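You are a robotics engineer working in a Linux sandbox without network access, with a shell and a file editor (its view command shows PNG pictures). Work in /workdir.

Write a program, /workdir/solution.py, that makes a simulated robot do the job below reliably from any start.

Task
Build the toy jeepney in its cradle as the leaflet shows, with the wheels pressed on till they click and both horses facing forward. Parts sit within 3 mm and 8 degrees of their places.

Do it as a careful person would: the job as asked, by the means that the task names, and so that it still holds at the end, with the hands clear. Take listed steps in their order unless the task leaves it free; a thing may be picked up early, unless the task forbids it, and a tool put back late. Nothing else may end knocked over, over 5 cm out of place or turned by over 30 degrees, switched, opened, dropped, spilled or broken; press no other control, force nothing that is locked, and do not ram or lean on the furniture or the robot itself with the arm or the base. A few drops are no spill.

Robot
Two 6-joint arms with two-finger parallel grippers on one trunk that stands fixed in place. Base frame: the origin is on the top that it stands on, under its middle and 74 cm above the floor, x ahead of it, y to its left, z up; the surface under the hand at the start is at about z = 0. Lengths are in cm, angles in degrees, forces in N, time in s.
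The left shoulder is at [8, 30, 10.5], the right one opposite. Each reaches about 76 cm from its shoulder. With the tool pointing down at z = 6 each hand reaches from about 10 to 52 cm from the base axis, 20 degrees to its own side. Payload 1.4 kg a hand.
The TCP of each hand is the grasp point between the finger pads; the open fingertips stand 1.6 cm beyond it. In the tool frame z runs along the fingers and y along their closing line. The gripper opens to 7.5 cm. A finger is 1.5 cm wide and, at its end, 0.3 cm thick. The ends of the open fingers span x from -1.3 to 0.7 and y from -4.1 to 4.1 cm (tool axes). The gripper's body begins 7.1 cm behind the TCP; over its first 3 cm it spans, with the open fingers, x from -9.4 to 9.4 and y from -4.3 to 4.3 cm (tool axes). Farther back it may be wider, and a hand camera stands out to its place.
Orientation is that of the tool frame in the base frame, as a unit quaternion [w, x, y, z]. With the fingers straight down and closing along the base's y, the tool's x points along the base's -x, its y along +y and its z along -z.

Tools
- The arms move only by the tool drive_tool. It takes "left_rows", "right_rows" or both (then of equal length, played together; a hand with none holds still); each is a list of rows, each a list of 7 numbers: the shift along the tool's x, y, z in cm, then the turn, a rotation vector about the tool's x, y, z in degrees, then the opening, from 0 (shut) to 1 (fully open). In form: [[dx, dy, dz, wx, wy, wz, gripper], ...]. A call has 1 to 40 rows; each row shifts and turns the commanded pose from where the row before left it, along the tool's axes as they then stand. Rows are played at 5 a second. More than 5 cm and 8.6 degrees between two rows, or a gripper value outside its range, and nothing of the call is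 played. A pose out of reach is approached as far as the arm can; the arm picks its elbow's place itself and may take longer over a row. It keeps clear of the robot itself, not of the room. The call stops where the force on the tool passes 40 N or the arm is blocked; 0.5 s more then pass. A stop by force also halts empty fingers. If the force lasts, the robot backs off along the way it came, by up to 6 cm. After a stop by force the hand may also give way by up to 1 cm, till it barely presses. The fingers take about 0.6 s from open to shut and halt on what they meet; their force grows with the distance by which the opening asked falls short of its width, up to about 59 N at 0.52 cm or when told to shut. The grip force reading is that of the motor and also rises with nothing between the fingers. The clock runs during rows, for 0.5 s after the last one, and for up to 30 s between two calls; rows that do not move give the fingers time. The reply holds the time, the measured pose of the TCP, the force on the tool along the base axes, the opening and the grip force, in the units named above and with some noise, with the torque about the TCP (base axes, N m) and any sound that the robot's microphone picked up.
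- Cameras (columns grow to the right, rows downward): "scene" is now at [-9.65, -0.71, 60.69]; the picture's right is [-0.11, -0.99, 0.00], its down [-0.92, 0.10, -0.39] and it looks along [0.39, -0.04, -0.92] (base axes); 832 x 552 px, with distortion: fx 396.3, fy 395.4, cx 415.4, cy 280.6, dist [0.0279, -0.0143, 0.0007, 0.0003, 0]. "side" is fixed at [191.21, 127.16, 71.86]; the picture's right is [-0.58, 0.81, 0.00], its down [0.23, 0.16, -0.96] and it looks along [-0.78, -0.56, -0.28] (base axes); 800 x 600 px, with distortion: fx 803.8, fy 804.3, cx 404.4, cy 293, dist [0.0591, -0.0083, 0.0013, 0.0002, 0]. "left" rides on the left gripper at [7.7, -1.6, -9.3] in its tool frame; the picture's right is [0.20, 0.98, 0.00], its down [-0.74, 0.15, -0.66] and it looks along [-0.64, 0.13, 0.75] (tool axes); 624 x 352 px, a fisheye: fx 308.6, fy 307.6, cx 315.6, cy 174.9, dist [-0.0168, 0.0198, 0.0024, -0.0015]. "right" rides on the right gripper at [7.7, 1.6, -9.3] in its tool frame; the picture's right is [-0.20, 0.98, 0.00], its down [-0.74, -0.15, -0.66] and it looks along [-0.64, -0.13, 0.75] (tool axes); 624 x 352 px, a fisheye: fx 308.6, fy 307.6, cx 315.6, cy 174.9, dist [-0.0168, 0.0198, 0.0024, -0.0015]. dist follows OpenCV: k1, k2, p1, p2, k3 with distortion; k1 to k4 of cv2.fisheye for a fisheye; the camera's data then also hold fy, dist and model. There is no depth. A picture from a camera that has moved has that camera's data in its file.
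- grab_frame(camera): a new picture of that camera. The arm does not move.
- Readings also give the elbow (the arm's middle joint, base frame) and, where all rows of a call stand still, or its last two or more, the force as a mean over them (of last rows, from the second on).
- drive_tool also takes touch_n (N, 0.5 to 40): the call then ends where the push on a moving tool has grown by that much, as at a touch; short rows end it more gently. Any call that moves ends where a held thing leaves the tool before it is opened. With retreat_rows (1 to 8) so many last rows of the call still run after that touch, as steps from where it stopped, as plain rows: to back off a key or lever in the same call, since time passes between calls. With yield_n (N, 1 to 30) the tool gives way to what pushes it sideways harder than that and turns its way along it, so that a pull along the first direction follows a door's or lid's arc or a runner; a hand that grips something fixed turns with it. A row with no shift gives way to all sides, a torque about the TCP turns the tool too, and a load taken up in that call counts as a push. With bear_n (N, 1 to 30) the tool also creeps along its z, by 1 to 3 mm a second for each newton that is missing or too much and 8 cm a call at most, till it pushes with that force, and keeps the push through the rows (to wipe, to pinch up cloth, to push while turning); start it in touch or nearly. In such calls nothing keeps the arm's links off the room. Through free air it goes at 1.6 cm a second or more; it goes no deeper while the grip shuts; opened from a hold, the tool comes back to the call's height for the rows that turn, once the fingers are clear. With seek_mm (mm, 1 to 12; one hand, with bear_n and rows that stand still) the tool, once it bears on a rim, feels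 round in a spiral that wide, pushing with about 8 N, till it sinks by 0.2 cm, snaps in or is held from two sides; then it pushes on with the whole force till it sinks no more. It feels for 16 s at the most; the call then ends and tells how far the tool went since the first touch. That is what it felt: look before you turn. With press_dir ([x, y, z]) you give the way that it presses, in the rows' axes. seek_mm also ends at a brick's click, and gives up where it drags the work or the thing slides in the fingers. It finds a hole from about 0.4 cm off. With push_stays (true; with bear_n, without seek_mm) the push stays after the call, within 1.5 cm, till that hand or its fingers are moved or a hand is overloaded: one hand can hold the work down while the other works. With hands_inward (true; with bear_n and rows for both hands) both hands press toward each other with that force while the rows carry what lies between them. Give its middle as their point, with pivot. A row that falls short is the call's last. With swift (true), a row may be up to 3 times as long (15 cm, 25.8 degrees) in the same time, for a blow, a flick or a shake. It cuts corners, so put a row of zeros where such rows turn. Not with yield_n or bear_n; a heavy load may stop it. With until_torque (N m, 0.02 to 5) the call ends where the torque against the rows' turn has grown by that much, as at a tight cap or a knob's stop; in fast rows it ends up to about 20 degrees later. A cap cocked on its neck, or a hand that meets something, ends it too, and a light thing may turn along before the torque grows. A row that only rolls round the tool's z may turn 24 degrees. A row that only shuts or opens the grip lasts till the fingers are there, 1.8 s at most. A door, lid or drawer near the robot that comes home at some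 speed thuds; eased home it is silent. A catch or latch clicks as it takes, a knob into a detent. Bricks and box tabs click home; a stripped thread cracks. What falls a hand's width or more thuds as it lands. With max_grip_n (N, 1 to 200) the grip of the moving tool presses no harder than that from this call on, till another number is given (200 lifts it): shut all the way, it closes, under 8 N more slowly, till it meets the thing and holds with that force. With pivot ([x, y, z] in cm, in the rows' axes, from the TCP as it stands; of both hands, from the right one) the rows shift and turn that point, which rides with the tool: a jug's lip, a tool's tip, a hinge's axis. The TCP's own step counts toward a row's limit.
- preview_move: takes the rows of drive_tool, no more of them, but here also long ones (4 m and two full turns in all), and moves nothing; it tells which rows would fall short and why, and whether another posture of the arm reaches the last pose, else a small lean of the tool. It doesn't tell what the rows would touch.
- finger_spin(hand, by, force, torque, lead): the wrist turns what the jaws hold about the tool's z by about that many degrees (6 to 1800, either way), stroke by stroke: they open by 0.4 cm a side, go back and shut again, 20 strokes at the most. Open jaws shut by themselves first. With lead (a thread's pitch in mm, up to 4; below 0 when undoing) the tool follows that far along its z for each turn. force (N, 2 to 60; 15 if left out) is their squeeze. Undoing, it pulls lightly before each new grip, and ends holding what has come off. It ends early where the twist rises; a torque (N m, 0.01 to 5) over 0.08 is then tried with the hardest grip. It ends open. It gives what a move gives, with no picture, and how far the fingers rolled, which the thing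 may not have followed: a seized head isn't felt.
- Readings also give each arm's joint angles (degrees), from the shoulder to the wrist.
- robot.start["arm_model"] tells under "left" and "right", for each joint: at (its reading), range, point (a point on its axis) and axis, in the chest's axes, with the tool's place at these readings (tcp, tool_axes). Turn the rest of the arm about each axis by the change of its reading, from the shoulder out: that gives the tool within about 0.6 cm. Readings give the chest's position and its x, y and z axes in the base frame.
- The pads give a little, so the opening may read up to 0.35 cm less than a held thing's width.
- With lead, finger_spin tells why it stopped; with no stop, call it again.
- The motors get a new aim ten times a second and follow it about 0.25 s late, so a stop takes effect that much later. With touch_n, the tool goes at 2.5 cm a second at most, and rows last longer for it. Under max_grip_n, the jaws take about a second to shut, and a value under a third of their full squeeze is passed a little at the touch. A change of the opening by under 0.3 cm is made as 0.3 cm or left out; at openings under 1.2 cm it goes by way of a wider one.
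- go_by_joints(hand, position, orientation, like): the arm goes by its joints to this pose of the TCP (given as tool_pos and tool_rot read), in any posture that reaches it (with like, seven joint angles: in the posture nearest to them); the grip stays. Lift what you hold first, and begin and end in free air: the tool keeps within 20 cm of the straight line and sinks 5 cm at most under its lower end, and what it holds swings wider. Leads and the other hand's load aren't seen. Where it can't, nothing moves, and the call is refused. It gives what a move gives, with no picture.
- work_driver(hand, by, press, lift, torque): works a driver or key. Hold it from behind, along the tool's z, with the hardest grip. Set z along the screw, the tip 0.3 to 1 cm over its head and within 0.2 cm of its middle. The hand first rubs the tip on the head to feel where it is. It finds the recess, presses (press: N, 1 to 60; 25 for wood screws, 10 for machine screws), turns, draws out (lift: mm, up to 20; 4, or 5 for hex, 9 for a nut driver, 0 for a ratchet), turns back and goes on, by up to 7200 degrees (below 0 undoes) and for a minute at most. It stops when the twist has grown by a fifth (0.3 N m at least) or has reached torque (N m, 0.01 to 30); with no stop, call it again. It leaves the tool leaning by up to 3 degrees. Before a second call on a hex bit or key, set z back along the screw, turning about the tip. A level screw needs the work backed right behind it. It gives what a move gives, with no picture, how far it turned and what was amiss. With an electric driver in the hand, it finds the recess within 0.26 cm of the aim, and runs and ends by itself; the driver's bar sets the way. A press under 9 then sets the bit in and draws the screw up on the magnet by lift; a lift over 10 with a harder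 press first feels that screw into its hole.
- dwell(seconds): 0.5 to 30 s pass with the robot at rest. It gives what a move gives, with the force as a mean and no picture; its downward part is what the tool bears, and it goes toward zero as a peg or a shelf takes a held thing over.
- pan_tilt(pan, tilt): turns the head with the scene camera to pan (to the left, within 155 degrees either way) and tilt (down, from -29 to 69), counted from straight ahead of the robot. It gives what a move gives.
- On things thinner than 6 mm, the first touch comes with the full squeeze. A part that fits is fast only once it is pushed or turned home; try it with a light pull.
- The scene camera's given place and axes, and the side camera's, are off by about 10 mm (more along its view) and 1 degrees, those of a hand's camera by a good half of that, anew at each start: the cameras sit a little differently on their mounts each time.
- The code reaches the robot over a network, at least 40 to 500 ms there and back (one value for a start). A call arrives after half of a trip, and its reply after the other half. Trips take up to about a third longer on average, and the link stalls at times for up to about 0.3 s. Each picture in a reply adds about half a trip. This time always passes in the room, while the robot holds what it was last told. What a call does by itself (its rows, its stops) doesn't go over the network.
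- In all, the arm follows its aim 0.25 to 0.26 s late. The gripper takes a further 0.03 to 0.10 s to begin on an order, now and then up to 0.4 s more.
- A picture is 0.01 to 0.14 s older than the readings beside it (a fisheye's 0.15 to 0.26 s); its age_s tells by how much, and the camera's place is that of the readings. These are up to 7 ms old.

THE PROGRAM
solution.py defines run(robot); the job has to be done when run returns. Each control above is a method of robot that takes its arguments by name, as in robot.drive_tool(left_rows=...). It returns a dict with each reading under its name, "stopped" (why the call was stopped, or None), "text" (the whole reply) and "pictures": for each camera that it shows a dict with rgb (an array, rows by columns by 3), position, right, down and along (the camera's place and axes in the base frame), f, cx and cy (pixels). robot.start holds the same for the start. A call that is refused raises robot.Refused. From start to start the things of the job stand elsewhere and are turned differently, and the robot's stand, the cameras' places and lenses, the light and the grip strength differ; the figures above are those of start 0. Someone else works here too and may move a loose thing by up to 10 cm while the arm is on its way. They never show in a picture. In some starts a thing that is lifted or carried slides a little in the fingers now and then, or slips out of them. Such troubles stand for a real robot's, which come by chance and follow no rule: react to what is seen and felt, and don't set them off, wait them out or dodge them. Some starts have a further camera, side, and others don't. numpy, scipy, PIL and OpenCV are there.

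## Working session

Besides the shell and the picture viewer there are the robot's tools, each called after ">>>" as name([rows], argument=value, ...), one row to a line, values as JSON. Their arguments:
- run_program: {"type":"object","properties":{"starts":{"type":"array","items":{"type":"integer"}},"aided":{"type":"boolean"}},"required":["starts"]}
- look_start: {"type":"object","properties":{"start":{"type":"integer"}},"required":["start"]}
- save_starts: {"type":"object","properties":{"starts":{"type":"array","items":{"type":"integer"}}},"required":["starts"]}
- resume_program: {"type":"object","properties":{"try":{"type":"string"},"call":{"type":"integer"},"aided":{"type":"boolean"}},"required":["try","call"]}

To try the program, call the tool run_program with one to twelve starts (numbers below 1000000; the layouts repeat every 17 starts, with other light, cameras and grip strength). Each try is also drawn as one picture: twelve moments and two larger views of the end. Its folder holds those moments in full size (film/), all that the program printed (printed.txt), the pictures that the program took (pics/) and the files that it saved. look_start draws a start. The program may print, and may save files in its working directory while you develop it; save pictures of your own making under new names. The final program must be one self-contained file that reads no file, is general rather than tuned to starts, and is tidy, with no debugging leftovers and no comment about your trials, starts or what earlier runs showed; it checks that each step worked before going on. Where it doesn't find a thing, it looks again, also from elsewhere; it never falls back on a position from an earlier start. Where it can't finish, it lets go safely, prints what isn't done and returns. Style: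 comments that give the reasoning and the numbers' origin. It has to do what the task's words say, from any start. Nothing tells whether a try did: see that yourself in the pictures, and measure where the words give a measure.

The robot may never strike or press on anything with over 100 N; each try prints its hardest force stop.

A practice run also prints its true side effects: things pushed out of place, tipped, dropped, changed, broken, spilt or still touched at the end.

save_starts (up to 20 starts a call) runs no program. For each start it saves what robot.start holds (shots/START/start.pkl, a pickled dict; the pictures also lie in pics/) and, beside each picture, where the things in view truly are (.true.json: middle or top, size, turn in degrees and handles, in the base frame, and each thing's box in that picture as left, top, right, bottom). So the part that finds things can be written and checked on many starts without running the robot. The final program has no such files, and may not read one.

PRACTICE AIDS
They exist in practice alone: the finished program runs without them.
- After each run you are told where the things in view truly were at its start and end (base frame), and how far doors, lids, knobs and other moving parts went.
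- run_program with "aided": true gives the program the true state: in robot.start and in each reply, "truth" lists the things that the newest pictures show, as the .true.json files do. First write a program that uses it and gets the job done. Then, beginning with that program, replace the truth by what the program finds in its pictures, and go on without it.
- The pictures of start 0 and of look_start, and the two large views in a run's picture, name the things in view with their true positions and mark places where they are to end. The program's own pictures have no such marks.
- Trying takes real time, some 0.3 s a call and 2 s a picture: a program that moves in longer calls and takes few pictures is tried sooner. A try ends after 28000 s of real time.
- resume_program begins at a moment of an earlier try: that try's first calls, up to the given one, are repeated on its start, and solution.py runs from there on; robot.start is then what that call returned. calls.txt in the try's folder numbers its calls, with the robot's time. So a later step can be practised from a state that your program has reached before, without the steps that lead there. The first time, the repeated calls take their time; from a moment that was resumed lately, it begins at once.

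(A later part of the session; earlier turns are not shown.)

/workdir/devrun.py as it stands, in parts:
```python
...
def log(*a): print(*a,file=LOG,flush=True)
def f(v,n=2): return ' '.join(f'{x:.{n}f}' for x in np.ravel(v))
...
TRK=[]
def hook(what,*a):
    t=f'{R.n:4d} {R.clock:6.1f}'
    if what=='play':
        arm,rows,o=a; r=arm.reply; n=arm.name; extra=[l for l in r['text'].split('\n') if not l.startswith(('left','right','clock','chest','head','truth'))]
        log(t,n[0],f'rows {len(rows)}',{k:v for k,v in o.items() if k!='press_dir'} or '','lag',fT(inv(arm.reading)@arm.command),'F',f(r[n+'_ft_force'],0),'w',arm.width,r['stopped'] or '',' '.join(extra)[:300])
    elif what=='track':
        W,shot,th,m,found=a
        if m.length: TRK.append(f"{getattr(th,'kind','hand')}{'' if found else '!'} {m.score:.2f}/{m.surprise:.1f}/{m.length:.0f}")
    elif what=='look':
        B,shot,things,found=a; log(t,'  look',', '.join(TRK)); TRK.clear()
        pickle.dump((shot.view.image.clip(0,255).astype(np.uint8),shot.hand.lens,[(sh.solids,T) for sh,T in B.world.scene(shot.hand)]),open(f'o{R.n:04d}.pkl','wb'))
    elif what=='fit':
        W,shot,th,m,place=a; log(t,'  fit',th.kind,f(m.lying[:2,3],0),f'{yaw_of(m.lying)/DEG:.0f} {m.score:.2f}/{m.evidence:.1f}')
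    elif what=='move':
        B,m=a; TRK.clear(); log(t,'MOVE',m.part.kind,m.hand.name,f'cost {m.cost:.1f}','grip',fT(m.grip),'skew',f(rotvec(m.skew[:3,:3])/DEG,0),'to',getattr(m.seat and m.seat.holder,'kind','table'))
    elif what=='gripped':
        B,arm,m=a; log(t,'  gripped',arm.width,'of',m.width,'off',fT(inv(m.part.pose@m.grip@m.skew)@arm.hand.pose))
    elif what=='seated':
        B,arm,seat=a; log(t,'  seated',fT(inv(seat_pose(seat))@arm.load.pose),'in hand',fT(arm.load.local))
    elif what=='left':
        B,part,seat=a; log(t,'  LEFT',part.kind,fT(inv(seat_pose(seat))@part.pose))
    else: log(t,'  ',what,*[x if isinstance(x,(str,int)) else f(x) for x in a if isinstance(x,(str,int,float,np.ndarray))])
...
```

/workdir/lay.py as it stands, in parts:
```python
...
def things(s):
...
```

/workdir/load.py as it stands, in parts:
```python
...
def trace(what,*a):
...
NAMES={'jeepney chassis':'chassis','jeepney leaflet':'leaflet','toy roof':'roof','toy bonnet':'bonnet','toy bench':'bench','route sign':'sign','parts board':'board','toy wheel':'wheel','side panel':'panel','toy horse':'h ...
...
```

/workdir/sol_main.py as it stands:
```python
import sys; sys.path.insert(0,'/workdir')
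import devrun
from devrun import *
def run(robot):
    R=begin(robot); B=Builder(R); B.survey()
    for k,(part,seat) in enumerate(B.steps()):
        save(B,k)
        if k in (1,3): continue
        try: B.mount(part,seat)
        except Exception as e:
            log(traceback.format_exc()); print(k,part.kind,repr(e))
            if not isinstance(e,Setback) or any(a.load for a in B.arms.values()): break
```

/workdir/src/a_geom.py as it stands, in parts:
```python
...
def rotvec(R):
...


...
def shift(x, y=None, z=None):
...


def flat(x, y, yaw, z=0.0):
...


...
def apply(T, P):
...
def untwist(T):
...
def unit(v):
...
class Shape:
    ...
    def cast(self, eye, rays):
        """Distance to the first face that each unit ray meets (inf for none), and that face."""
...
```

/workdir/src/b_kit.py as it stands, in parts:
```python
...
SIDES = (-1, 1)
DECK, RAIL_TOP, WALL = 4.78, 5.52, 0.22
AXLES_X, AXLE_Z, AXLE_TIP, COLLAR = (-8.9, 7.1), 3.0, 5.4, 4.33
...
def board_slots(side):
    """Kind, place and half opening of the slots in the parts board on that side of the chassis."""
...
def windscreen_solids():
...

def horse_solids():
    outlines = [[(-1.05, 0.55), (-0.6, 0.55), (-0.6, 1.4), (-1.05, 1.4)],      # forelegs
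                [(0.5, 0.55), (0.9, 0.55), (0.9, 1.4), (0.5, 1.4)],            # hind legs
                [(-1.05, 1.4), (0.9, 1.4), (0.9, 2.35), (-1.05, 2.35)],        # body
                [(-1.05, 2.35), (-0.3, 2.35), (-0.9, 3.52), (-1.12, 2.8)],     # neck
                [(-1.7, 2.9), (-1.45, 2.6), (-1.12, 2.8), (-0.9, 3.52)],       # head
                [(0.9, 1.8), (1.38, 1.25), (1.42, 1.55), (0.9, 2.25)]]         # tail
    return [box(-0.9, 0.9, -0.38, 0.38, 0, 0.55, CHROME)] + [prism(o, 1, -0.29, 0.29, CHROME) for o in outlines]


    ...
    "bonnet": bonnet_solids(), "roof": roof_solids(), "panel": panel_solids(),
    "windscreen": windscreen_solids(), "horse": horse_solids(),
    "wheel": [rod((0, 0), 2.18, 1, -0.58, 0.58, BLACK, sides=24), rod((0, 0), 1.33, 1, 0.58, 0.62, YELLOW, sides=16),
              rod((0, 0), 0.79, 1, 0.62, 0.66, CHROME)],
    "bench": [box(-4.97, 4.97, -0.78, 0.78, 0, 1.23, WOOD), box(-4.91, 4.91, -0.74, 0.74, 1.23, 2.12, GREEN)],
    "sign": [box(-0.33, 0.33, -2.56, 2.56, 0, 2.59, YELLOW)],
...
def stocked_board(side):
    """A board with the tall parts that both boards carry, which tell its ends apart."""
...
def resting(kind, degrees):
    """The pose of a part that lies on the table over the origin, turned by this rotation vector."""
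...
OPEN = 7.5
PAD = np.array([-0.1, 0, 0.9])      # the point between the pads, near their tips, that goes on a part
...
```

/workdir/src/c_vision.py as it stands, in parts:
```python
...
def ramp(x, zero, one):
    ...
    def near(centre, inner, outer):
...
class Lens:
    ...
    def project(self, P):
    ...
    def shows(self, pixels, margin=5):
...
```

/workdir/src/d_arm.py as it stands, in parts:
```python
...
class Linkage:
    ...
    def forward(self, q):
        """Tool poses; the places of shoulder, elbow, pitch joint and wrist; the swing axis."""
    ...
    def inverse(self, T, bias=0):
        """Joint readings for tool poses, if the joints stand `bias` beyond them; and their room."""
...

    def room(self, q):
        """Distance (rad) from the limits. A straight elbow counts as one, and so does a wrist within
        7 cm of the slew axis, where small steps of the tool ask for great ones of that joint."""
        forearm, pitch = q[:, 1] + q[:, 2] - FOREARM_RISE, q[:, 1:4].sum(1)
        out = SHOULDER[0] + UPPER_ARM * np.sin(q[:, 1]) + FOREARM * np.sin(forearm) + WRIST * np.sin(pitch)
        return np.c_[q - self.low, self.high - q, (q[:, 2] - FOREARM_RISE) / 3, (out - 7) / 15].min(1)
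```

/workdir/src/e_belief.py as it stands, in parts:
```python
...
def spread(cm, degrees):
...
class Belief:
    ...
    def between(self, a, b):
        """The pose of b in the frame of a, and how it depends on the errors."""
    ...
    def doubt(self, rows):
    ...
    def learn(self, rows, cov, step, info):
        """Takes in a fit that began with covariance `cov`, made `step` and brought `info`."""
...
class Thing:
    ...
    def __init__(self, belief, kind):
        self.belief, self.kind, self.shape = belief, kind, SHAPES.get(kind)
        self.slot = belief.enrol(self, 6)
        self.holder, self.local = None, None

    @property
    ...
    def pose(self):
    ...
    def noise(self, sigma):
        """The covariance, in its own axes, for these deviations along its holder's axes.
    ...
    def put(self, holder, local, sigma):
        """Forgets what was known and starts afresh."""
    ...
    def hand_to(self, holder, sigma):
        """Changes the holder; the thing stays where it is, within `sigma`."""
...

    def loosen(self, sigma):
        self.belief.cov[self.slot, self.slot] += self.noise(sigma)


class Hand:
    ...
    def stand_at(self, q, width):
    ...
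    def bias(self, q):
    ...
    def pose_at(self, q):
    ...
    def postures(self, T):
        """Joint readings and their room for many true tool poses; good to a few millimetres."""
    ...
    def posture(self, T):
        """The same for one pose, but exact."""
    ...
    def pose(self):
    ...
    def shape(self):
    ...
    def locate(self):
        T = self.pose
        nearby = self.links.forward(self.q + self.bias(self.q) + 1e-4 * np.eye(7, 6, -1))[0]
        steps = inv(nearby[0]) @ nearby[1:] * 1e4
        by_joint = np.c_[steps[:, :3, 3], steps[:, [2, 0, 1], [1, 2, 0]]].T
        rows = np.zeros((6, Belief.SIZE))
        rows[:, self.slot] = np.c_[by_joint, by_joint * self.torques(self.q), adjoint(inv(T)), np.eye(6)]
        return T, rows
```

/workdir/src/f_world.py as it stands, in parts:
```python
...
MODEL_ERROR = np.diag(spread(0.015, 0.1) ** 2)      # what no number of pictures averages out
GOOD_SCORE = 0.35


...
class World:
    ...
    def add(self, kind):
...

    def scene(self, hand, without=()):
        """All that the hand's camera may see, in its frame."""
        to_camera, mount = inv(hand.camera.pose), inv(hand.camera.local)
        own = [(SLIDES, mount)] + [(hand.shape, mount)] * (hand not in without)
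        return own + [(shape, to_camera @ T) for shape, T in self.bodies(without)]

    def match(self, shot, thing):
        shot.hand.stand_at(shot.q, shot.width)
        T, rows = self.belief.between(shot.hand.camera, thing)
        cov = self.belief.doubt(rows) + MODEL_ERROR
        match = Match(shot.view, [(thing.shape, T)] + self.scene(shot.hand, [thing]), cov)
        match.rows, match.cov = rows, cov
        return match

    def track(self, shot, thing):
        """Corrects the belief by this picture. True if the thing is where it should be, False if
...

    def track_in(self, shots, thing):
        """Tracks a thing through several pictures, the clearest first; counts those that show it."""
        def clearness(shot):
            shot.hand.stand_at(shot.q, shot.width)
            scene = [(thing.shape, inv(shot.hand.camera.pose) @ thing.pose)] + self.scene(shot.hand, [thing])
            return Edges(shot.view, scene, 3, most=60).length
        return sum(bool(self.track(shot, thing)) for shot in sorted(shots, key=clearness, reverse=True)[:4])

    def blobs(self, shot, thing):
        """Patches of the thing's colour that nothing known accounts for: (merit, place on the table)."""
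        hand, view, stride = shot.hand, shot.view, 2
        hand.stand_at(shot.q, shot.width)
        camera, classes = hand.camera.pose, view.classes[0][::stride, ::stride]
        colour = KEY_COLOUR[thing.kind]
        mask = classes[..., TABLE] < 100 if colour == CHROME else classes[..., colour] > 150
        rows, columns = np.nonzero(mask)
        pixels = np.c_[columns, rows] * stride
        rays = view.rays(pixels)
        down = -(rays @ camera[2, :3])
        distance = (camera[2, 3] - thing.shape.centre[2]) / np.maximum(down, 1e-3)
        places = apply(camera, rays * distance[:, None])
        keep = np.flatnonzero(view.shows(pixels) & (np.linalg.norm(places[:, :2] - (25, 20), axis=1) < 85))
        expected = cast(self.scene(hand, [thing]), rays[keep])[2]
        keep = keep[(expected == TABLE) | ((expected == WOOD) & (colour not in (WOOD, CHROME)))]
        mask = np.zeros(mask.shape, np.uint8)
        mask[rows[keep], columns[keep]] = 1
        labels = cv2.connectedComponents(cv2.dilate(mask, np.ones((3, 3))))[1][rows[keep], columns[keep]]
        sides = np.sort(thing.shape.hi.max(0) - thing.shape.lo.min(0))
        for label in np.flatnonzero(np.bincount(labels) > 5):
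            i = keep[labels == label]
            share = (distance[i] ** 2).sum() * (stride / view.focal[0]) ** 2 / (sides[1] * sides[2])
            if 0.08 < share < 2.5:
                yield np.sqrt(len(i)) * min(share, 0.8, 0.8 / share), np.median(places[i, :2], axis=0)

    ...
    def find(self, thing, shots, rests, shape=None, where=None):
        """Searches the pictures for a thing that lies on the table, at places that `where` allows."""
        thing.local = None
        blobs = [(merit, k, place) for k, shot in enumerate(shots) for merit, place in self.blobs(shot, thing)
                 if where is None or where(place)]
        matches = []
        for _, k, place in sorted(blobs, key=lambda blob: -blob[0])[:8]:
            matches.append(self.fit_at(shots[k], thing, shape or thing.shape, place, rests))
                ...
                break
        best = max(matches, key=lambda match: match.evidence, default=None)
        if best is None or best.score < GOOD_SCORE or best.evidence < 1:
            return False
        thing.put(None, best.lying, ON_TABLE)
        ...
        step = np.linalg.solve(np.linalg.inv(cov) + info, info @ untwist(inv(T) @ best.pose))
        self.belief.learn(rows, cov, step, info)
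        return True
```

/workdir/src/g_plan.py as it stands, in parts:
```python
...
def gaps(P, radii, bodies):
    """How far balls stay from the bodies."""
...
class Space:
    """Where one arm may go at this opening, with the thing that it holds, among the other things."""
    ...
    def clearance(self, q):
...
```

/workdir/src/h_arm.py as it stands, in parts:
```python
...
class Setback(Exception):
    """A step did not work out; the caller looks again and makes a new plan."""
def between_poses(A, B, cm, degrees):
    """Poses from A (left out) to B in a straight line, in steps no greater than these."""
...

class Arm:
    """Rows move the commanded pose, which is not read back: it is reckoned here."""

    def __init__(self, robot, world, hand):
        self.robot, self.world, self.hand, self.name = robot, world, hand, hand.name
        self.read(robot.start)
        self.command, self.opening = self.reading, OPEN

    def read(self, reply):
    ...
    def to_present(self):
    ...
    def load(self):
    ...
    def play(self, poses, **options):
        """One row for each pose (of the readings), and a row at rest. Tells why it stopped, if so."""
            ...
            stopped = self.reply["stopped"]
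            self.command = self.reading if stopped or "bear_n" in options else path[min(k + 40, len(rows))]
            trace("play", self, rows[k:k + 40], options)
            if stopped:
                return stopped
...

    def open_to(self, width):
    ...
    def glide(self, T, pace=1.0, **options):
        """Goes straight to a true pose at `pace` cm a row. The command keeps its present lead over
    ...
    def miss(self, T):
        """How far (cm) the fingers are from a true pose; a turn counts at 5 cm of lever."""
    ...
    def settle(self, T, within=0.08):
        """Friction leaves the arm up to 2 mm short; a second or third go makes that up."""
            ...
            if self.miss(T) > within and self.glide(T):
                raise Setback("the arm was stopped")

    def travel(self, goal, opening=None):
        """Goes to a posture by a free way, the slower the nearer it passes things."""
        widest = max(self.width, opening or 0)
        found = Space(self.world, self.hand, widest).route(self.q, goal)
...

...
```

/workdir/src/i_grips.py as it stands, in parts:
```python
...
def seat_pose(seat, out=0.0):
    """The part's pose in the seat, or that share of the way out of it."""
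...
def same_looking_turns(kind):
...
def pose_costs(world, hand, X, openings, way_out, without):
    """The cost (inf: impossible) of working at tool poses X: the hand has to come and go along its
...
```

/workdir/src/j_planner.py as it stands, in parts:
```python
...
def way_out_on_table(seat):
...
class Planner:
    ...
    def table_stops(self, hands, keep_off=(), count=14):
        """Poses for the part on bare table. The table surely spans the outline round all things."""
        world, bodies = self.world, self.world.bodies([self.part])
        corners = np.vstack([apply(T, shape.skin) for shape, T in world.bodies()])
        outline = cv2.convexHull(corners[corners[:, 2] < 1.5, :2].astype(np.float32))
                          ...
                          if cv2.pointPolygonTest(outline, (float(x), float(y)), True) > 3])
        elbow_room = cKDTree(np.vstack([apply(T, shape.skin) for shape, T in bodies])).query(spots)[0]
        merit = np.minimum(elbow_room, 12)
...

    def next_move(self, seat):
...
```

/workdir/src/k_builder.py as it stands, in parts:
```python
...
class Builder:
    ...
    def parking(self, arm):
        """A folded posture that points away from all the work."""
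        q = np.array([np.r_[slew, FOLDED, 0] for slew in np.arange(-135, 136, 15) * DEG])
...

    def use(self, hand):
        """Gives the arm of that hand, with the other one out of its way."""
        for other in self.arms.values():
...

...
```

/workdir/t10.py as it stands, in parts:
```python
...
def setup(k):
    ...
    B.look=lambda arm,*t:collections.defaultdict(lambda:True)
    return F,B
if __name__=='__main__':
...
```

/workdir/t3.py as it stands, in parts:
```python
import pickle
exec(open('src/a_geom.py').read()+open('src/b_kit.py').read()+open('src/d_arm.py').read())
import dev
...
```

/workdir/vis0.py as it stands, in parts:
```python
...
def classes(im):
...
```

View /workdir/v/m.jpg

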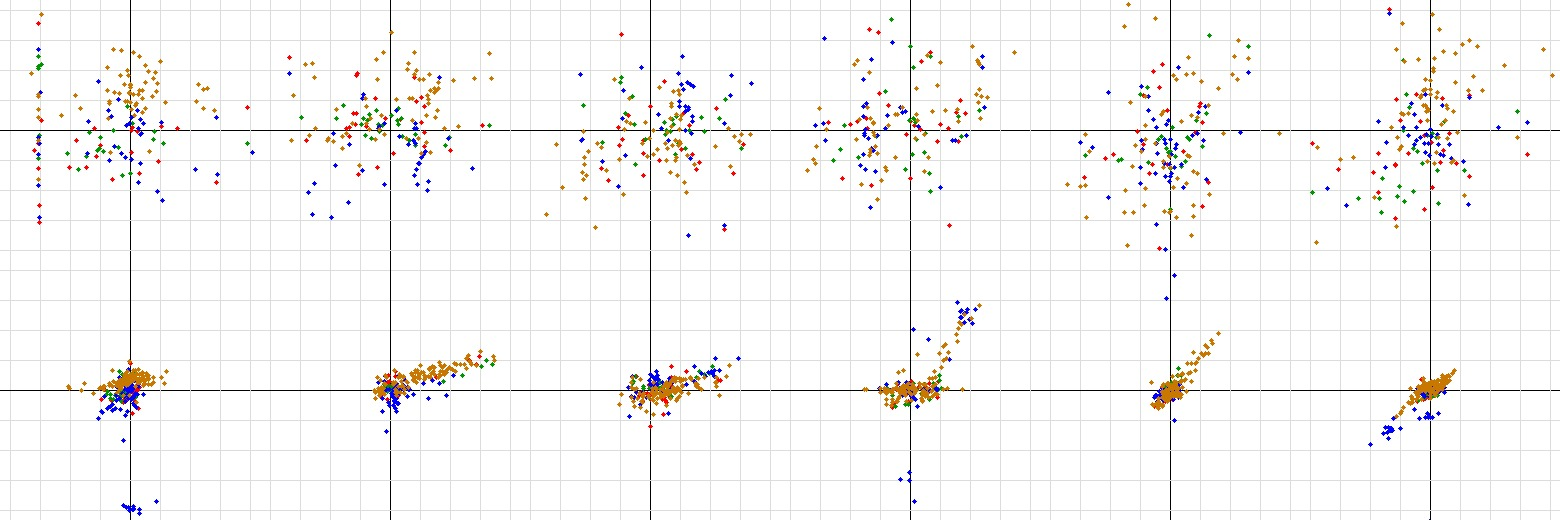

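```bash
cd /workdir
python - <<'E'
s=open('src/b_kit.py').read()
a=s.index('    "wheel": [rod'); b=s.index('    "bench": [box')
s=s[:a]+s[b:]
s=s.replace('"windscreen": windscreen_solids(), "horse": horse_solids(),','"windscreen": windscreen_solids(), "horse": horse_solids(), "wheel": wheel_solids(),')
s=s.replace('''def horse_solids():''','''def wheel_solids():
    shoulders = [rod((0, 0), 2.13, 1, s * 0.53, s * 0.62, BLACK, 2.0, 24) for s in SIDES]
    return [rod((0, 0), 2.13, 1, -0.53, 0.53, BLACK, sides=24), *shoulders,
            rod((0, 0), 1.33, 1, 0.62, 0.66, YELLOW, sides=16), rod((0, 0), 0.79, 1, 0.66, 0.7, CHROME)]


def horse_solids():''')
open('src/b_kit.py','w').write(s)

s=open('src/d_arm.py').read()
s=s.replace('''    def room(self, q):''','''    def jacobian(self, q):
        """How the tool moves, in its own axes, with each joint."""
        nearby = self.forward(q + 1e-4 * np.eye(7, 6, -1))[0]
        steps = inv(nearby[0]) @ nearby[1:] * 1e4
        return np.c_[steps[:, :3, 3], steps[:, [2, 0, 1], [1, 2, 0]]].T

    def room(self, q):''')
open('src/d_arm.py','w').write(s)
s=open('src/e_belief.py').read()
a=s.index("        T = self.pose\n        nearby"); b=s.index("        rows = np.zeros((6, Belief.SIZE))\n        rows[:, self.slot] = np.c_[by_joint")
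s=s[:a]+"        T, by_joint = self.pose, self.links.jacobian(self.q + self.bias(self.q))\n"+s[b:]
open('src/e_belief.py','w').write(s)

s=open('src/f_world.py').read()
s=s.replace('''    def match(self, shot, thing):
        shot.hand.stand_at(shot.q, shot.width)
        T, rows = self.belief.between(shot.hand.camera, thing)
        cov = self.belief.doubt(rows) + MODEL_ERROR
''','''    def match(self, shot, thing, more_doubt=0):
        shot.hand.stand_at(shot.q, shot.width)
        T, rows = self.belief.between(shot.hand.camera, thing)
        cov = self.belief.doubt(rows) + MODEL_ERROR + more_doubt
''')
s=s.replace('''    def track_in(self''','''    def follow(self, shot, thing):
        """Tracks a thing that may have been nudged, or may have slid in the fingers."""
        match = self.match(shot, thing)
        if match.length and (match.score < 0.55 or match.surprise > 4):
            sigmas = SLID if isinstance(thing.holder, Hand) else NUDGED
            score, k = max((self.match(shot, thing, thing.noise(sigma)).score, k) for k, sigma in enumerate(sigmas))
            if score > max(0.45, match.score + 0.1 * (match.surprise < 4)) - 0.02:
                thing.loosen(sigmas[k])
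        return self.track(shot, thing)

    def track_in(self''')
s=s.replace('''GOOD_SCORE = 0.35
''','''NUDGED = [spread((0.25, 0.25, 0.1), (1, 1, 2)), spread((1, 1, 0.3), (3, 3, 10))]
SLID = [spread((0.3, 0.02, 0.3), (0.5, 6, 0.5)), spread((0.8, 0.05, 0.8), (2, 20, 2))]
GOOD_SCORE = 0.35
# Small plain boxes fit on scraps of other things, so they have to fit better to count as found.
SCORE_TO_FIND = collections.defaultdict(lambda: 0.42, sign=0.62, bench=0.5)
''')
s=s.replace("if best is None or best.score < GOOD_SCORE or best.evidence < 1:\n            return False","if best is None:\n            return 0")
s=s.replace("        best = max(matches, key=lambda match: match.evidence, default=None)\n","        matches = [match for match in matches if match.score > SCORE_TO_FIND[thing.kind] and match.evidence > 1]\n        best = max(matches, key=lambda match: match.evidence, default=None)\n")
s=s.replace("        self.belief.learn(rows, cov, step, info)\n        return True","        self.belief.learn(rows, cov, step, info)\n        return best.score")
s=s.replace('''at places that `where` allows."""''','''at places that `where` allows.
        Gives the score of the find, or 0."""''')
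s=s.replace("        mask = classes[..., TABLE] < 100 if colour == CHROME else classes[..., colour] > 150\n","        mask = classes[..., TABLE] < 100 if colour == CHROME else classes[..., colour] > 150\n        if colour == YELLOW:\n            mask &= classes[..., YELLOW] > classes[..., WOOD]\n")
open('src/f_world.py','w').write(s)

s=open('src/h_arm.py').read()
s=s.replace('''class Arm:
    """Rows move the commanded pose, which is not read back: it is reckoned here."""
''','''class Arm:
    """Rows move the commanded pose, which is not read back: it is reckoned here."""
    GIVE = np.array([0.2, 0.2, 0.2, 3.0, 3.0, 3.0]) * DEG / 100     # how the joints yield, per N cm
''')
s=s.replace('''        self.command, self.opening = self.reading, OPEN
''','''        self.command, self.opening, self.held_width = self.reading, OPEN, 0
''')
s=s.replace('''self.command = self.reading if stopped or "bear_n" in options else path[min(k + 40, len(rows))]
            trace("play", self, rows[k:k + 40], options)
''','''self.command = self.reading if stopped else path[min(k + 40, len(rows))]
            trace("play", self, rows[k:k + 40], options)
            if self.load and self.width < self.held_width / 2:
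                self.load.lose()
                raise Setback("a part slipped out of the fingers")
''')
s=s.replace('''    def travel(self''','''    def lean(self, force, attitude):
        """Makes the pads push with this force (N, base axes) on what they touch. The wrist yields
        by some 10 degrees under 25 N, so the command leads by that much, and the tool keeps its
        `attitude` (a reading). One call gets most of the way there."""
        links, R = self.hand.links, self.reading[:3, :3]
        more = R.T @ (force + self.reply[self.name + "_ft_force"])
        upright = untwist(shift(PAD) @ pose(R.T @ attitude[:3, :3]) @ shift(-PAD))
        by_joint = links.jacobian(self.q)
        lead = np.linalg.solve(by_joint, upright) + self.GIVE * (by_joint.T @ np.r_[more, np.cross(PAD, more)])
        goal = links.forward(links.inverse(self.command)[0][0] + lead)[0][0]
        return self.play(between_poses(self.command, goal, 0.6, 2))

    def relax(self):
        """Takes the command's lead back, so that the tool no longer pushes."""
        self.play(between_poses(self.command, self.reading, 1.2, 4))

    def travel(self''')
s=s.replace('''            raise Setback("the arm was stopped")

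    def shoot''','''            raise Setback("the arm was stopped")
        if np.linalg.norm(untwist(inv(self.reading) @ self.command) / spread(1.5, 3)) > 1:
            self.command = self.reading     # in free air the lead is small; so the reckoning was off

    def shoot''')
open('src/h_arm.py','w').write(s)
s=open('src/e_belief.py').read()
s=s.replace('''    def loosen(self, sigma):''','''    def lose(self):
        """It is no longer where it was; a search will begin there."""
        self.last_place, self.holder, self.local = self.pose[:3, 3], None, None

    def loosen(self, sigma):''').replace("        self.holder, self.local = None, None\n","        self.holder, self.local, self.last_place = None, None, None\n")
open('src/e_belief.py','w').write(s)
E
rm src/k_builder.py; cat > src/k_scout.py <<'E'


# ----------------------------------------------------------------------------------------------
# Looking for things.
# ----------------------------------------------------------------------------------------------
FOLDED = np.array([-20, 88, 79, 0]) * DEG       # shoulder to swing, with the hand high and near its foot
IN_SLOT = spread((0.08, 0.08, 0.02), (1, 1, 2))
# The ways (rotation vectors, degrees) in which a part can lie on the table; upright comes first.
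RESTS = collections.defaultdict(lambda: [(0, 0, 0)], {
    "wheel": [(90, 0, 0), (-90, 0, 0), (0, 0, 0)], "sign": [(0, 0, 0), (0, 90, 0)]})


class Scout:
    """The arms, all the things, and the ways of finding out where these are."""

    def __init__(self, robot):
        self.world = World(robot.start)
        self.arms = {hand: Arm(robot, self.world, hand) for hand in self.world.hands.values()}
        self.left, self.right = self.arms.values()
        self.chassis = self.world.add("chassis")
        self.boards = {side: self.world.add(name + " board") for side, name in ((1, "left"), (-1, "right"))}
        self.leaflet = self.world.add("leaflet")
        self.loose = [self.world.add(kind) for kind in ("roof", "bonnet", "bench", "bench", "sign")]
        self.roof, self.bonnet, *self.benches, self.sign = self.loose
        # Only the left board carries a windscreen.
        self.stock = {side: [self.world.add(kind) for kind, _, _ in board_slots(side)[:5 if side > 0 else 4]]
                      for side in SIDES}

    def survey(self):
        """The left camera sweeps the table from high up, and all things are sought in its pictures.
        The fingers show in them too, open and nearly shut, which tells how the camera sits."""
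        world, shots = self.world, []
        for arm in (self.right, self.left):
            arm.travel(np.r_[arm.q[0], FOLDED, arm.q[5]])
        for slew in (78, 56, 34, 12, -10, -32, -54, -72):
            self.left.travel(np.array([slew, -18, 84, 80, 10, 95]) * DEG, OPEN if slew > 20 else 1.2)
            shots.append(self.left.shoot())
        for k in (2, 3, 1, 4):
            world.track(shots[k], self.left.hand)
        scores = {thing: self.find_in(shots, thing) for thing in (self.chassis, *self.boards.values(), self.leaflet, *self.loose)}
        for arm in self.arms.values():
            arm.hand.parking = self.parking(arm)
        for thing, score in scores.items():
            if thing is not self.leaflet and score < (0.75 if thing is self.sign else 0.5):
                self.search(thing, () if thing.known else shots)

    def parking(self, arm):
        """A folded posture that points away from all the work."""
        q = np.array([np.r_[slew, FOLDED, 0] for slew in np.arange(-135, 136, 15) * DEG])
        work = np.array([thing.pose[:3, 3] for thing in self.world.things if thing.known] +
                        [other.links.foot for other in self.arms if other is not arm.hand])
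        away = cKDTree(work).query(arm.hand.links.forward(q)[0][:, :3, 3] * (1, 1, 0))[0]
        return q[np.argmax(np.minimum(away, 35) + 10 * Space(self.world, arm.hand, OPEN).clearance(q) - np.abs(q[:, 0]))]

    def use(self, hand):
        """Gives the arm of that hand, with the other one out of its way."""
        for other in self.arms.values():
            if other.hand is not hand and np.abs(other.q - other.hand.parking).max() > 0.1:
                other.travel(other.hand.parking)
        return self.arms[hand]

    def find_in(self, shots, thing, near=None):
        """Seeks a thing afresh in these pictures, anywhere or near a place. Gives the score."""
        side = next((side for side, board in self.boards.items() if board is thing), 0)

        def where(place):
            if side and self.chassis.known and side * apply(inv(self.chassis.pose), [*place, 0])[1] < 0:
                return False
            return near is None or np.linalg.norm(place - near[:2]) < 16
        rests = [resting(thing.kind, turn) for turn in RESTS[thing.kind]]
        score = self.world.find(thing, shots, rests, stocked_board(side) if side else None, where)
        if score and side:
            for part, (_, T, _) in zip(self.stock[side], board_slots(side)):
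                part.put(thing, T, IN_SLOT)
        if score and thing in self.loose and self.may_lean(thing):
            thing.loosen(spread((0.3, 0.3, 0.5), (8, 8, 2)))
        if score:
            self.world.track_in(shots, thing)
        for arm in self.arms.values():
            arm.to_present()
        return score

    def may_lean(self, thing):
        """A thing that seems to touch another may lie on it."""
        skin = apply(thing.pose, thing.shape.skin)
        return gaps(skin, np.zeros(len(skin)), self.world.bodies([thing])).min() < 0.5

    def vantage(self, place, without=(), eyes=()):
        """An arm and a posture with a clear view of the place, from elsewhere than these `eyes`."""
        options, bodies = [], self.world.bodies(without)
        aim = np.array([0, -np.sin(12 * DEG), np.cos(12 * DEG)])      # the fingers fill the lower half
        for hand, arm in self.arms.items():
            slew = np.arctan2(*(place - hand.links.foot)[1::-1])
            q = np.array([(slew, 0, np.pi / 2, (90 - lean) * DEG, 0, roll * DEG)
                          for lean in (-25, -5, 15, 35, 55) for roll in (-100, -60, -25, 0, 25, 60, 100)])
            cameras = np.tile(hand.links.forward(q)[0] @ hand.camera.local, (4, 1, 1))
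            distance, sight = np.repeat([20, 25, 32, 42], len(q)), cameras[:, :3, :3] @ aim
            cameras[:, :3, 3] = place - distance[:, None] * sight
            q, room = hand.postures(cameras @ inv(hand.camera.local))
            clear = Space(self.world, hand, OPEN, other_parked=True).clearance(q)
            hidden = cast([(shape, shift(-place) @ T) for shape, T in bodies], -sight)[0] < distance
            cost = distance / 8 + 5 * (1 + sight[:, 2]) + 0.4 * np.abs(q - arm.q).sum(1) + 20 * hidden
            cost += sum(6 * ramp(sight @ unit(place - eye), 0.8, 1) for eye in eyes) + 2 * (arm is self.right)
            options += [(cost[k], len(options) + k, arm, q[k]) for k in np.flatnonzero((room > 0.05) & (clear > 3.5))]
        if not options:
            raise Setback("no view of the place")
        return min(options, key=lambda option: option[0])[2:]

    def view(self, place, without=(), eyes=()):
        """A picture of the place, in which the fingers and the chassis have been tracked."""
        arm, q = self.vantage(place, without, eyes)
        self.use(arm.hand).travel(q, None if arm.load else OPEN)
        shot = arm.shoot()
        self.world.track(shot, arm.hand)
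        for landmark in (self.chassis, *self.boards.values()):
            if landmark.known:
                self.world.track(shot, landmark)
        trace("look", self, shot, (), {})
        return shot

    def shown(self, shot, places):
        """Which of the places a picture shows, from near enough to find a small part there."""
        shot.hand.stand_at(shot.q, shot.width)
        seen, scene = apply(inv(shot.hand.camera.pose), places), self.world.scene(shot.hand)
        self.arms[shot.hand].to_present()
        distance = np.linalg.norm(seen, axis=1)
        return shot.view.shows(shot.view.project(seen), 25) & (distance < 55) & (cast(scene, unit(seen))[0] > distance - 2)

    def search(self, thing, shots=()):
        """Looks closely where the thing was, then wherever no picture has shown yet, nearest first."""
        if thing.known:
            thing.lose()
        grid = np.array([(x, y, 1.5) for x in range(-25, 71, 6) for y in range(-45, 96, 6)])
        places = grid[self.world.on_table(grid, -12)]
        start = places.mean(0) if thing.last_place is None else thing.last_place * (1, 1, 0) + (0, 0, 1.5)
        places = np.vstack([start, places[np.argsort(np.linalg.norm(places - start, axis=1))]])
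        unseen, eyes = np.ones(len(places), bool), []
        for shot in shots:
            unseen &= ~self.shown(shot, places)
        for _ in range(16):
            k = unseen.argmax()
            unseen[k] = False
            try:
                shot = self.view(places[k], eyes=eyes[-1:])
            except Setback:
                continue
            eyes.append(shot.hand.camera.pose[:3, 3])
            if self.find_in([shot], thing) and self.confirm(thing, shot):
                return
            unseen = unseen & ~self.shown(shot, places)
            unseen |= not unseen.any()
        raise Setback(f"the {thing.kind} was not found")

    def confirm(self, thing, shot):
        """A find counts if it was seen well and whole, or else if a look from elsewhere bears it out."""
        middle, eye = apply(thing.pose, thing.shape.centre), shot.hand.camera.pose[:3, 3]
        corners = apply(inv(shot.hand.camera.pose) @ thing.pose, thing.shape.skin)
        whole = shot.view.shows(shot.view.project(corners), 10).all() and np.linalg.norm(middle - eye) < 30
        if whole and self.world.match(shot, thing).score > 0.62 and not self.may_lean(thing):
            return True
        second = self.view(middle, [thing], [eye])
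        if self.find_in([second], thing, middle):
            self.world.track(shot, thing)
        for arm in self.arms.values():
            arm.to_present()
        return thing.known

    def look(self, arm, *things):
        """Takes a picture and follows the things and what holds them. Tells which ones it showed."""
        shot, found = arm.shoot(), {}
        self.world.track(shot, arm.hand)
        for thing in (*things, self.chassis):
            chain = [thing]
            while isinstance(chain[0].holder, Thing):
                chain.insert(0, chain[0].holder)
            found.update({link: self.world.follow(shot, link) for link in chain if link not in found})
        trace("look", self, shot, things, found)
        return found
E
cat > src/l_builder.py <<'E'


# ----------------------------------------------------------------------------------------------
# The work.
# ----------------------------------------------------------------------------------------------
JUST_GRIPPED = spread((0.15, 0.03, 0.15), (0.7, 3, 0.7))    # the pads fix a part only across them
CARRIED = spread((0.1, 0.005, 0.1), (0.1, 2, 0.1))
TOUCHED = spread((0.06, 0.06, 0.01), (0.1, 0.1, 0.4))       # the play of the chassis in its cradle
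# Offsets (cm) tried in turn when a part lands on a rim; slots leave about 0.12 cm each way.
HOPS = [(0, 0), (0, 0), (0.16, 0), (-0.16, 0), (0, 0.14), (0, -0.14), (0.3, 0), (-0.3, 0)]


class Builder(Scout):

    # ---- Taking a part ----

    def sight(self, arm, part):
        if self.look(arm, part)[part] is False:
            part.lose()
            raise Setback(f"the {part.kind} is not where it was")

    def pick(self, move):
        arm, part, opening = self.use(move.hand), move.part, move.width + SPARE_TO_TAKE

        def aim(back):
            return part.pose @ move.grip @ move.skew @ shift(0, 0, -back)
        if np.trace(self.world.belief.doubt(self.world.belief.between(arm.hand, part)[1])[:3, :3]) > 0.4 ** 2:
            q, room = arm.hand.posture(shift(5 * UP) @ aim(STAND_OFF))
            if room > 0:
                arm.travel(q, max(opening, 4))
                self.look(arm, part)
        arm.travel(arm.hand.posture(aim(STAND_OFF))[0], opening)
        self.sight(arm, part)
        if arm.miss(aim(STAND_OFF)) > 2.5:
            raise Setback(f"the {part.kind} has been moved")
        arm.settle(aim(STAND_OFF), 0.4)
        arm.glide(aim(STAND_OFF / 2))
        self.sight(arm, part)
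        arm.settle(aim(STAND_OFF / 2), 0.25)
        if arm.glide(aim(0), 0.6) or arm.miss(aim(0)) > 0.8:
            arm.glide(aim(STAND_OFF))
            raise Setback(f"something is in the way of the {part.kind}")
        reached = inv(aim(0)) @ arm.hand.pose
        arm.open_to(0)
        trace("gripped", self, arm, move)
        if abs(arm.width - move.width + 0.1) > 0.4:
            arm.open_to(opening)
            arm.glide(aim(STAND_OFF))
            raise Setback(f"the fingers did not close on the {part.kind}")
        arm.held_width = arm.width
        askew = spread((0.1, 0, 0.1), (0, 4, 0)) * np.linalg.norm(rotvec(move.skew[:3, :3])) / (15 * DEG)
        part.put(arm.hand, shift(-reached[:3, 3] * (1, 0, 1)) @ inv(move.grip), JUST_GRIPPED + askew)
        if np.linalg.norm(arm.reply[arm.name + "_ft_force"]) > 8:
            arm.relax()
        arm.glide(shift(LIFT) @ arm.hand.pose, 0.5)
        self.look(arm, part)

    # ---- Setting it in its place ----

    def turned_to_suit(self, arm, seat):
        """The seat, with the held part turned the way that suits the hand best; None if none does."""
        part = arm.load
        turns = same_looking_turns(part.kind)
        cost = pose_costs(self.world, arm.hand, seat_pose(seat) @ turns @ inv(part.local),
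                          arm.width + SPARE_TO_LEAVE, way_out_on_table(seat), [part])
        return seat._replace(local=seat.local @ turns[cost.argmin()]) if np.isfinite(cost.min()) else None

    def place(self, arm, seat):
        part, watch = arm.load, [arm.load] + [seat.holder] * (seat.holder is not None)
        way, depth = unit(way_out_on_table(seat)), 1.0 if part.kind == "wheel" else 0.75

        def aim(gap, hop=(0, 0)):
            """The tool's pose with the part `gap` cm short of its seat."""
            sight = unit(np.cross(way, np.cross(seat_pose(seat)[:3, 3] - arm.hand.camera.pose[:3, 3], way)))
            return shift(gap * way + hop[0] * sight + hop[1] * np.cross(way, sight)) @ seat_pose(seat) @ inv(part.local)

        def short():
            return (part.pose - seat_pose(seat))[:3, 3] @ way
        arm.travel(arm.hand.posture(shift(0.8 * UP) @ aim(depth + 1))[0])
        part.loosen(CARRIED)
        self.look(arm, *watch)
        if seat.holder is None:
            arm.glide(aim(0.6), 0.7)
            arm.settle(aim(0.6), 0.15)
            arm.glide(aim(-0.05), 0.25)
            return
        for hop in HOPS:
            arm.glide(aim(depth + 0.4, hop), 0.5)
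            self.look(arm, *watch)
            arm.settle(aim(depth + 0.35, hop), 0.1)
            trace("hover", self, arm, seat)
            arm.glide(aim(depth - 0.45, hop), 0.2)
            trace("seated", self, arm, seat)
            if short() < depth - 0.2:
                if part.kind == "wheel":
                    if self.press(arm, -way):
                        return
                else:
                    arm.glide(aim(-0.08, hop), 0.2)
                    trace("seated", self, arm, seat)
                    if short() < 0.2:
                        return
            arm.relax()
            arm.glide(shift((depth + 0.4 - short()) * way) @ arm.hand.pose, 0.4)
            part.loosen(CARRIED)
            seat.holder.loosen(TOUCHED)
        raise Setback(f"the {part.kind} does not go into its place")

    def press(self, arm, way):
        """Pushes a wheel along its axle, harder and harder, until it is heard to click."""
        attitude, clicked = arm.reading, "snap" in arm.reply["text"]
        for newtons in (7, 12, 17, 22, 27, 32):
            if clicked or arm.lean(newtons * way, attitude):
                break
            clicked = "snap" in arm.reply["text"]
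            trace("press", newtons, untwist(inv(attitude) @ arm.reading) / spread(1, 1))
        clicked |= "snap" in arm.reply["text"]
        arm.relax()
        return clicked

    def release(self, arm, seat):
        """Lets go, draws back, and tells whether the part is seen to sit in its seat."""
        part = arm.load
        part.hand_to(seat.holder, spread(0.08, 1.5))
        if seat.holder is not None:
            seat.holder.loosen(TOUCHED)
        arm.open_to(arm.width + SPARE_TO_LEAVE + 0.1)
        arm.glide(arm.hand.pose @ shift(0, 0, -STAND_OFF), 0.8)
        seen = self.look(arm, part)[part]
        trace("left", self, part, seat)
        if seen is False:
            part.lose()
        return part.known and np.abs(untwist(inv(seat_pose(seat)) @ part.pose) / spread(0.4, 7)).max() < 1

    def mount(self, part, seat):
        fresh = False
        for _ in range(8):
            try:
                arm = next((arm for arm in self.arms.values() if arm.load is part), None)
                if arm is None:
                    if not part.known or (part.holder is None and not fresh):
                        self.search(part)
                    move = Planner(self.world, part).next_move(seat)
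                    trace("move", self, move)
                    if np.isinf(move.cost):
                        raise Setback("no plan")
                    self.pick(move)
                    arm = self.arms[move.hand]
                turned = self.turned_to_suit(arm, move.seat)
                if turned is None:
                    raise Setback("this grip does not suit the place")
                self.place(arm, turned)
                fresh = self.release(arm, turned)
                if fresh and move.seat is seat:
                    return
            except Setback as setback:
                trace("SETBACK", str(setback))
                if str(setback).startswith(("no plan", "this grip")) or "does not go" in str(setback):
                    raise
        raise Setback("too many tries")

    def steps(self):
        """The leaflet's steps: each part with its seat."""
        def on(holder, x, y, z):
            return Seat(holder, shift(x, y, z), LIFT)
        chassis, stock = self.chassis, self.stock
        steps = [(stock[side][k], Seat(chassis, flat(x, side * 5.05, (1 - side) * np.pi / 2, AXLE_Z), np.array([0, side * 1.5, 0])))
                 for side in (1, -1) for k, x in enumerate(AXLES_X)]
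        steps += [(bench, on(chassis, 5.7, side * 1.95, DECK)) for bench, side in zip(self.benches, SIDES)]
        steps += [(stock[1][4], on(chassis, -4.41, 0, DECK)), (self.bonnet, on(chassis, -8.7, 0, DECK))]
        steps += [(stock[side][2], on(chassis, 4.2, side * 3.54, DECK)) for side in SIDES]
        steps += [(self.roof, on(chassis, 3.3, 0, 10.41)), (self.sign, on(self.roof, -7.25, 0, 1.16))]
        return steps + [(stock[side][3], on(self.bonnet, -1.79, side * 1.6, 3.31)) for side in SIDES]
E
python - <<'E'
s=open('/workdir/src/j_planner.py').read()
a=s.index("        corners = np.vstack([apply(T, shape.skin) for shape, T in world.bodies()])"); b=s.index("        elbow_room =")
s=s[:a]+"""        spots = np.array([(x, y, 1.0) for x in np.arange(-30, 70, 4) for y in np.arange(-50, 100, 4)])
        spots = spots[world.on_table(spots, 3)]
"""+s[b:].replace('xx','xx')
s=s.replace(' The table surely spans the outline round all things.','')
open('/workdir/src/j_planner.py','w').write(s)
s=open('/workdir/src/f_world.py').read()
s=s.replace('''    def scene(self, hand''','''    def on_table(self, places, margin):
        """The table surely spans the outline round all that stands on it."""
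        corners = np.vstack([apply(T, shape.skin) for shape, T in self.bodies()])
        outline = cv2.convexHull(corners[corners[:, 2] < 1.5, :2].astype(np.float32))
        return np.array([cv2.pointPolygonTest(outline, (float(x), float(y)), True) > margin for x, y, _ in places])

    def scene(self, hand''')
open('/workdir/src/f_world.py','w').write(s)
s=open('/workdir/devrun.py').read()
s=s.replace("elif what=='seated':\n        B,arm,seat=a; log(t,'  seated',","elif what in('seated','hover'):\n        B,arm,seat=a; log(t,'  '+what,")
s=s.replace("log(t,'  look',', '.join(TRK))","log(t,'  look',', '.join(TRK),vs_truth(B,things))")
s=s.replace("TRK=[]\n",'''TRK=[]
def vs_truth(B,things):
    """believed minus true middle, in the chassis frame"""
    ch=[t for t in R.truth if 'chassis' in t['name']]
    if ch: R.ch=ch[0]
    if not things or 'ch' not in R.__dict__: return ''
    C=flat(*R.ch['centre'][:2],R.ch['yaw']*DEG); th=things[0]; c=[t for t in R.truth if NAMES.get(t['name'])==th.kind]
    if not c or not th.known: return ''
    p=apply(inv(B.chassis.pose)@th.pose,th.shape.centre)-(B.chassis.shape.centre[0],0,0); t=min(c,key=lambda t:np.linalg.norm(apply(inv(C),t['centre'])-p))
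    return '|| true '+f(apply(inv(C),t['centre']),1)+f" yaw {t['yaw']-R.ch['yaw']:.0f} err "+f(p-apply(inv(C),t['centre']))+('' if R.ch['centre'][2]==3.8 else f" CHASSIS z {R.ch['centre'][2]}")
''')
open('/workdir/devrun.py','w').write(s)
s=open('/workdir/t10.py').read()
s=s.replace("    return F,B","    B.search=lambda t,*a:None; B.press=lambda arm,way:arm.glide(shift(.55*way)@arm.hand.pose) or True\n    return F,B")
open('/workdir/t10.py','w').write(s)
E
sed -i '/if k in (1,3): continue/d' sol_main.py; cp sol_main.py solution.py
export OMP_NUM_THREADS=1 OPENBLAS_NUM_THREADS=1; python t10.py 10 7 12; python - <<'E'
from t10 import *
os.chdir('/tmp'); F,B=setup(3)
for t in B.loose+[B.chassis]:
    t0=time.time(); arm,q=B.vantage(apply(t.pose,t.shape.centre),[t]); e=(arm.hand.pose_at(q)@arm.hand.camera.local)[:3,3]-t.pose[:3,3]; print(t.kind,arm.name,(q/DEG).round(),e.round(),round(time.time()-t0,2))
E
```

```text
roof left [-63.  37.  65.  63.  -1. -97.] [-9. -3. 19.] 0.07
bonnet left [35. 27. 77. 61.  0. -0.] [-10.  -9.  16.] 0.1
bench left [-3. 50. 38. 57.  1. -1.] [-29.  -3.  15.] 0.14
bench left [  10.   34.   81.    9.    3. -102.] [-16. -19.  22.] 0.14
sign left [-5. 12. 99. 74. -0. 22.] [-8.  3. 20.] 0.09
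chassis left [-17.  15.  83.  66.  -0. -99.] [ -5. -10.  25.] 0.1Traceback (most recent call last):
  File "/workdir/t10.py", line 35, in <module>
    try: B.mount(part,seat)
         ~~~~~~~^^^^^^^^^^^
  File "/workdir/src/l_builder.py", line 146, in mount
    raise Setback("no plan")
load.Setback: no plan

During handling of the above exception, another exception occurred:

Traceback (most recent call last):
  File "/workdir/t10.py", line 37, in <module>
    out.append(f'[{part.kind} {e}]'); part.put(seat.holder,seat.local,SEATED)
                                                                      ^^^^^^
NameError: name 'SEATED' is not defined
```

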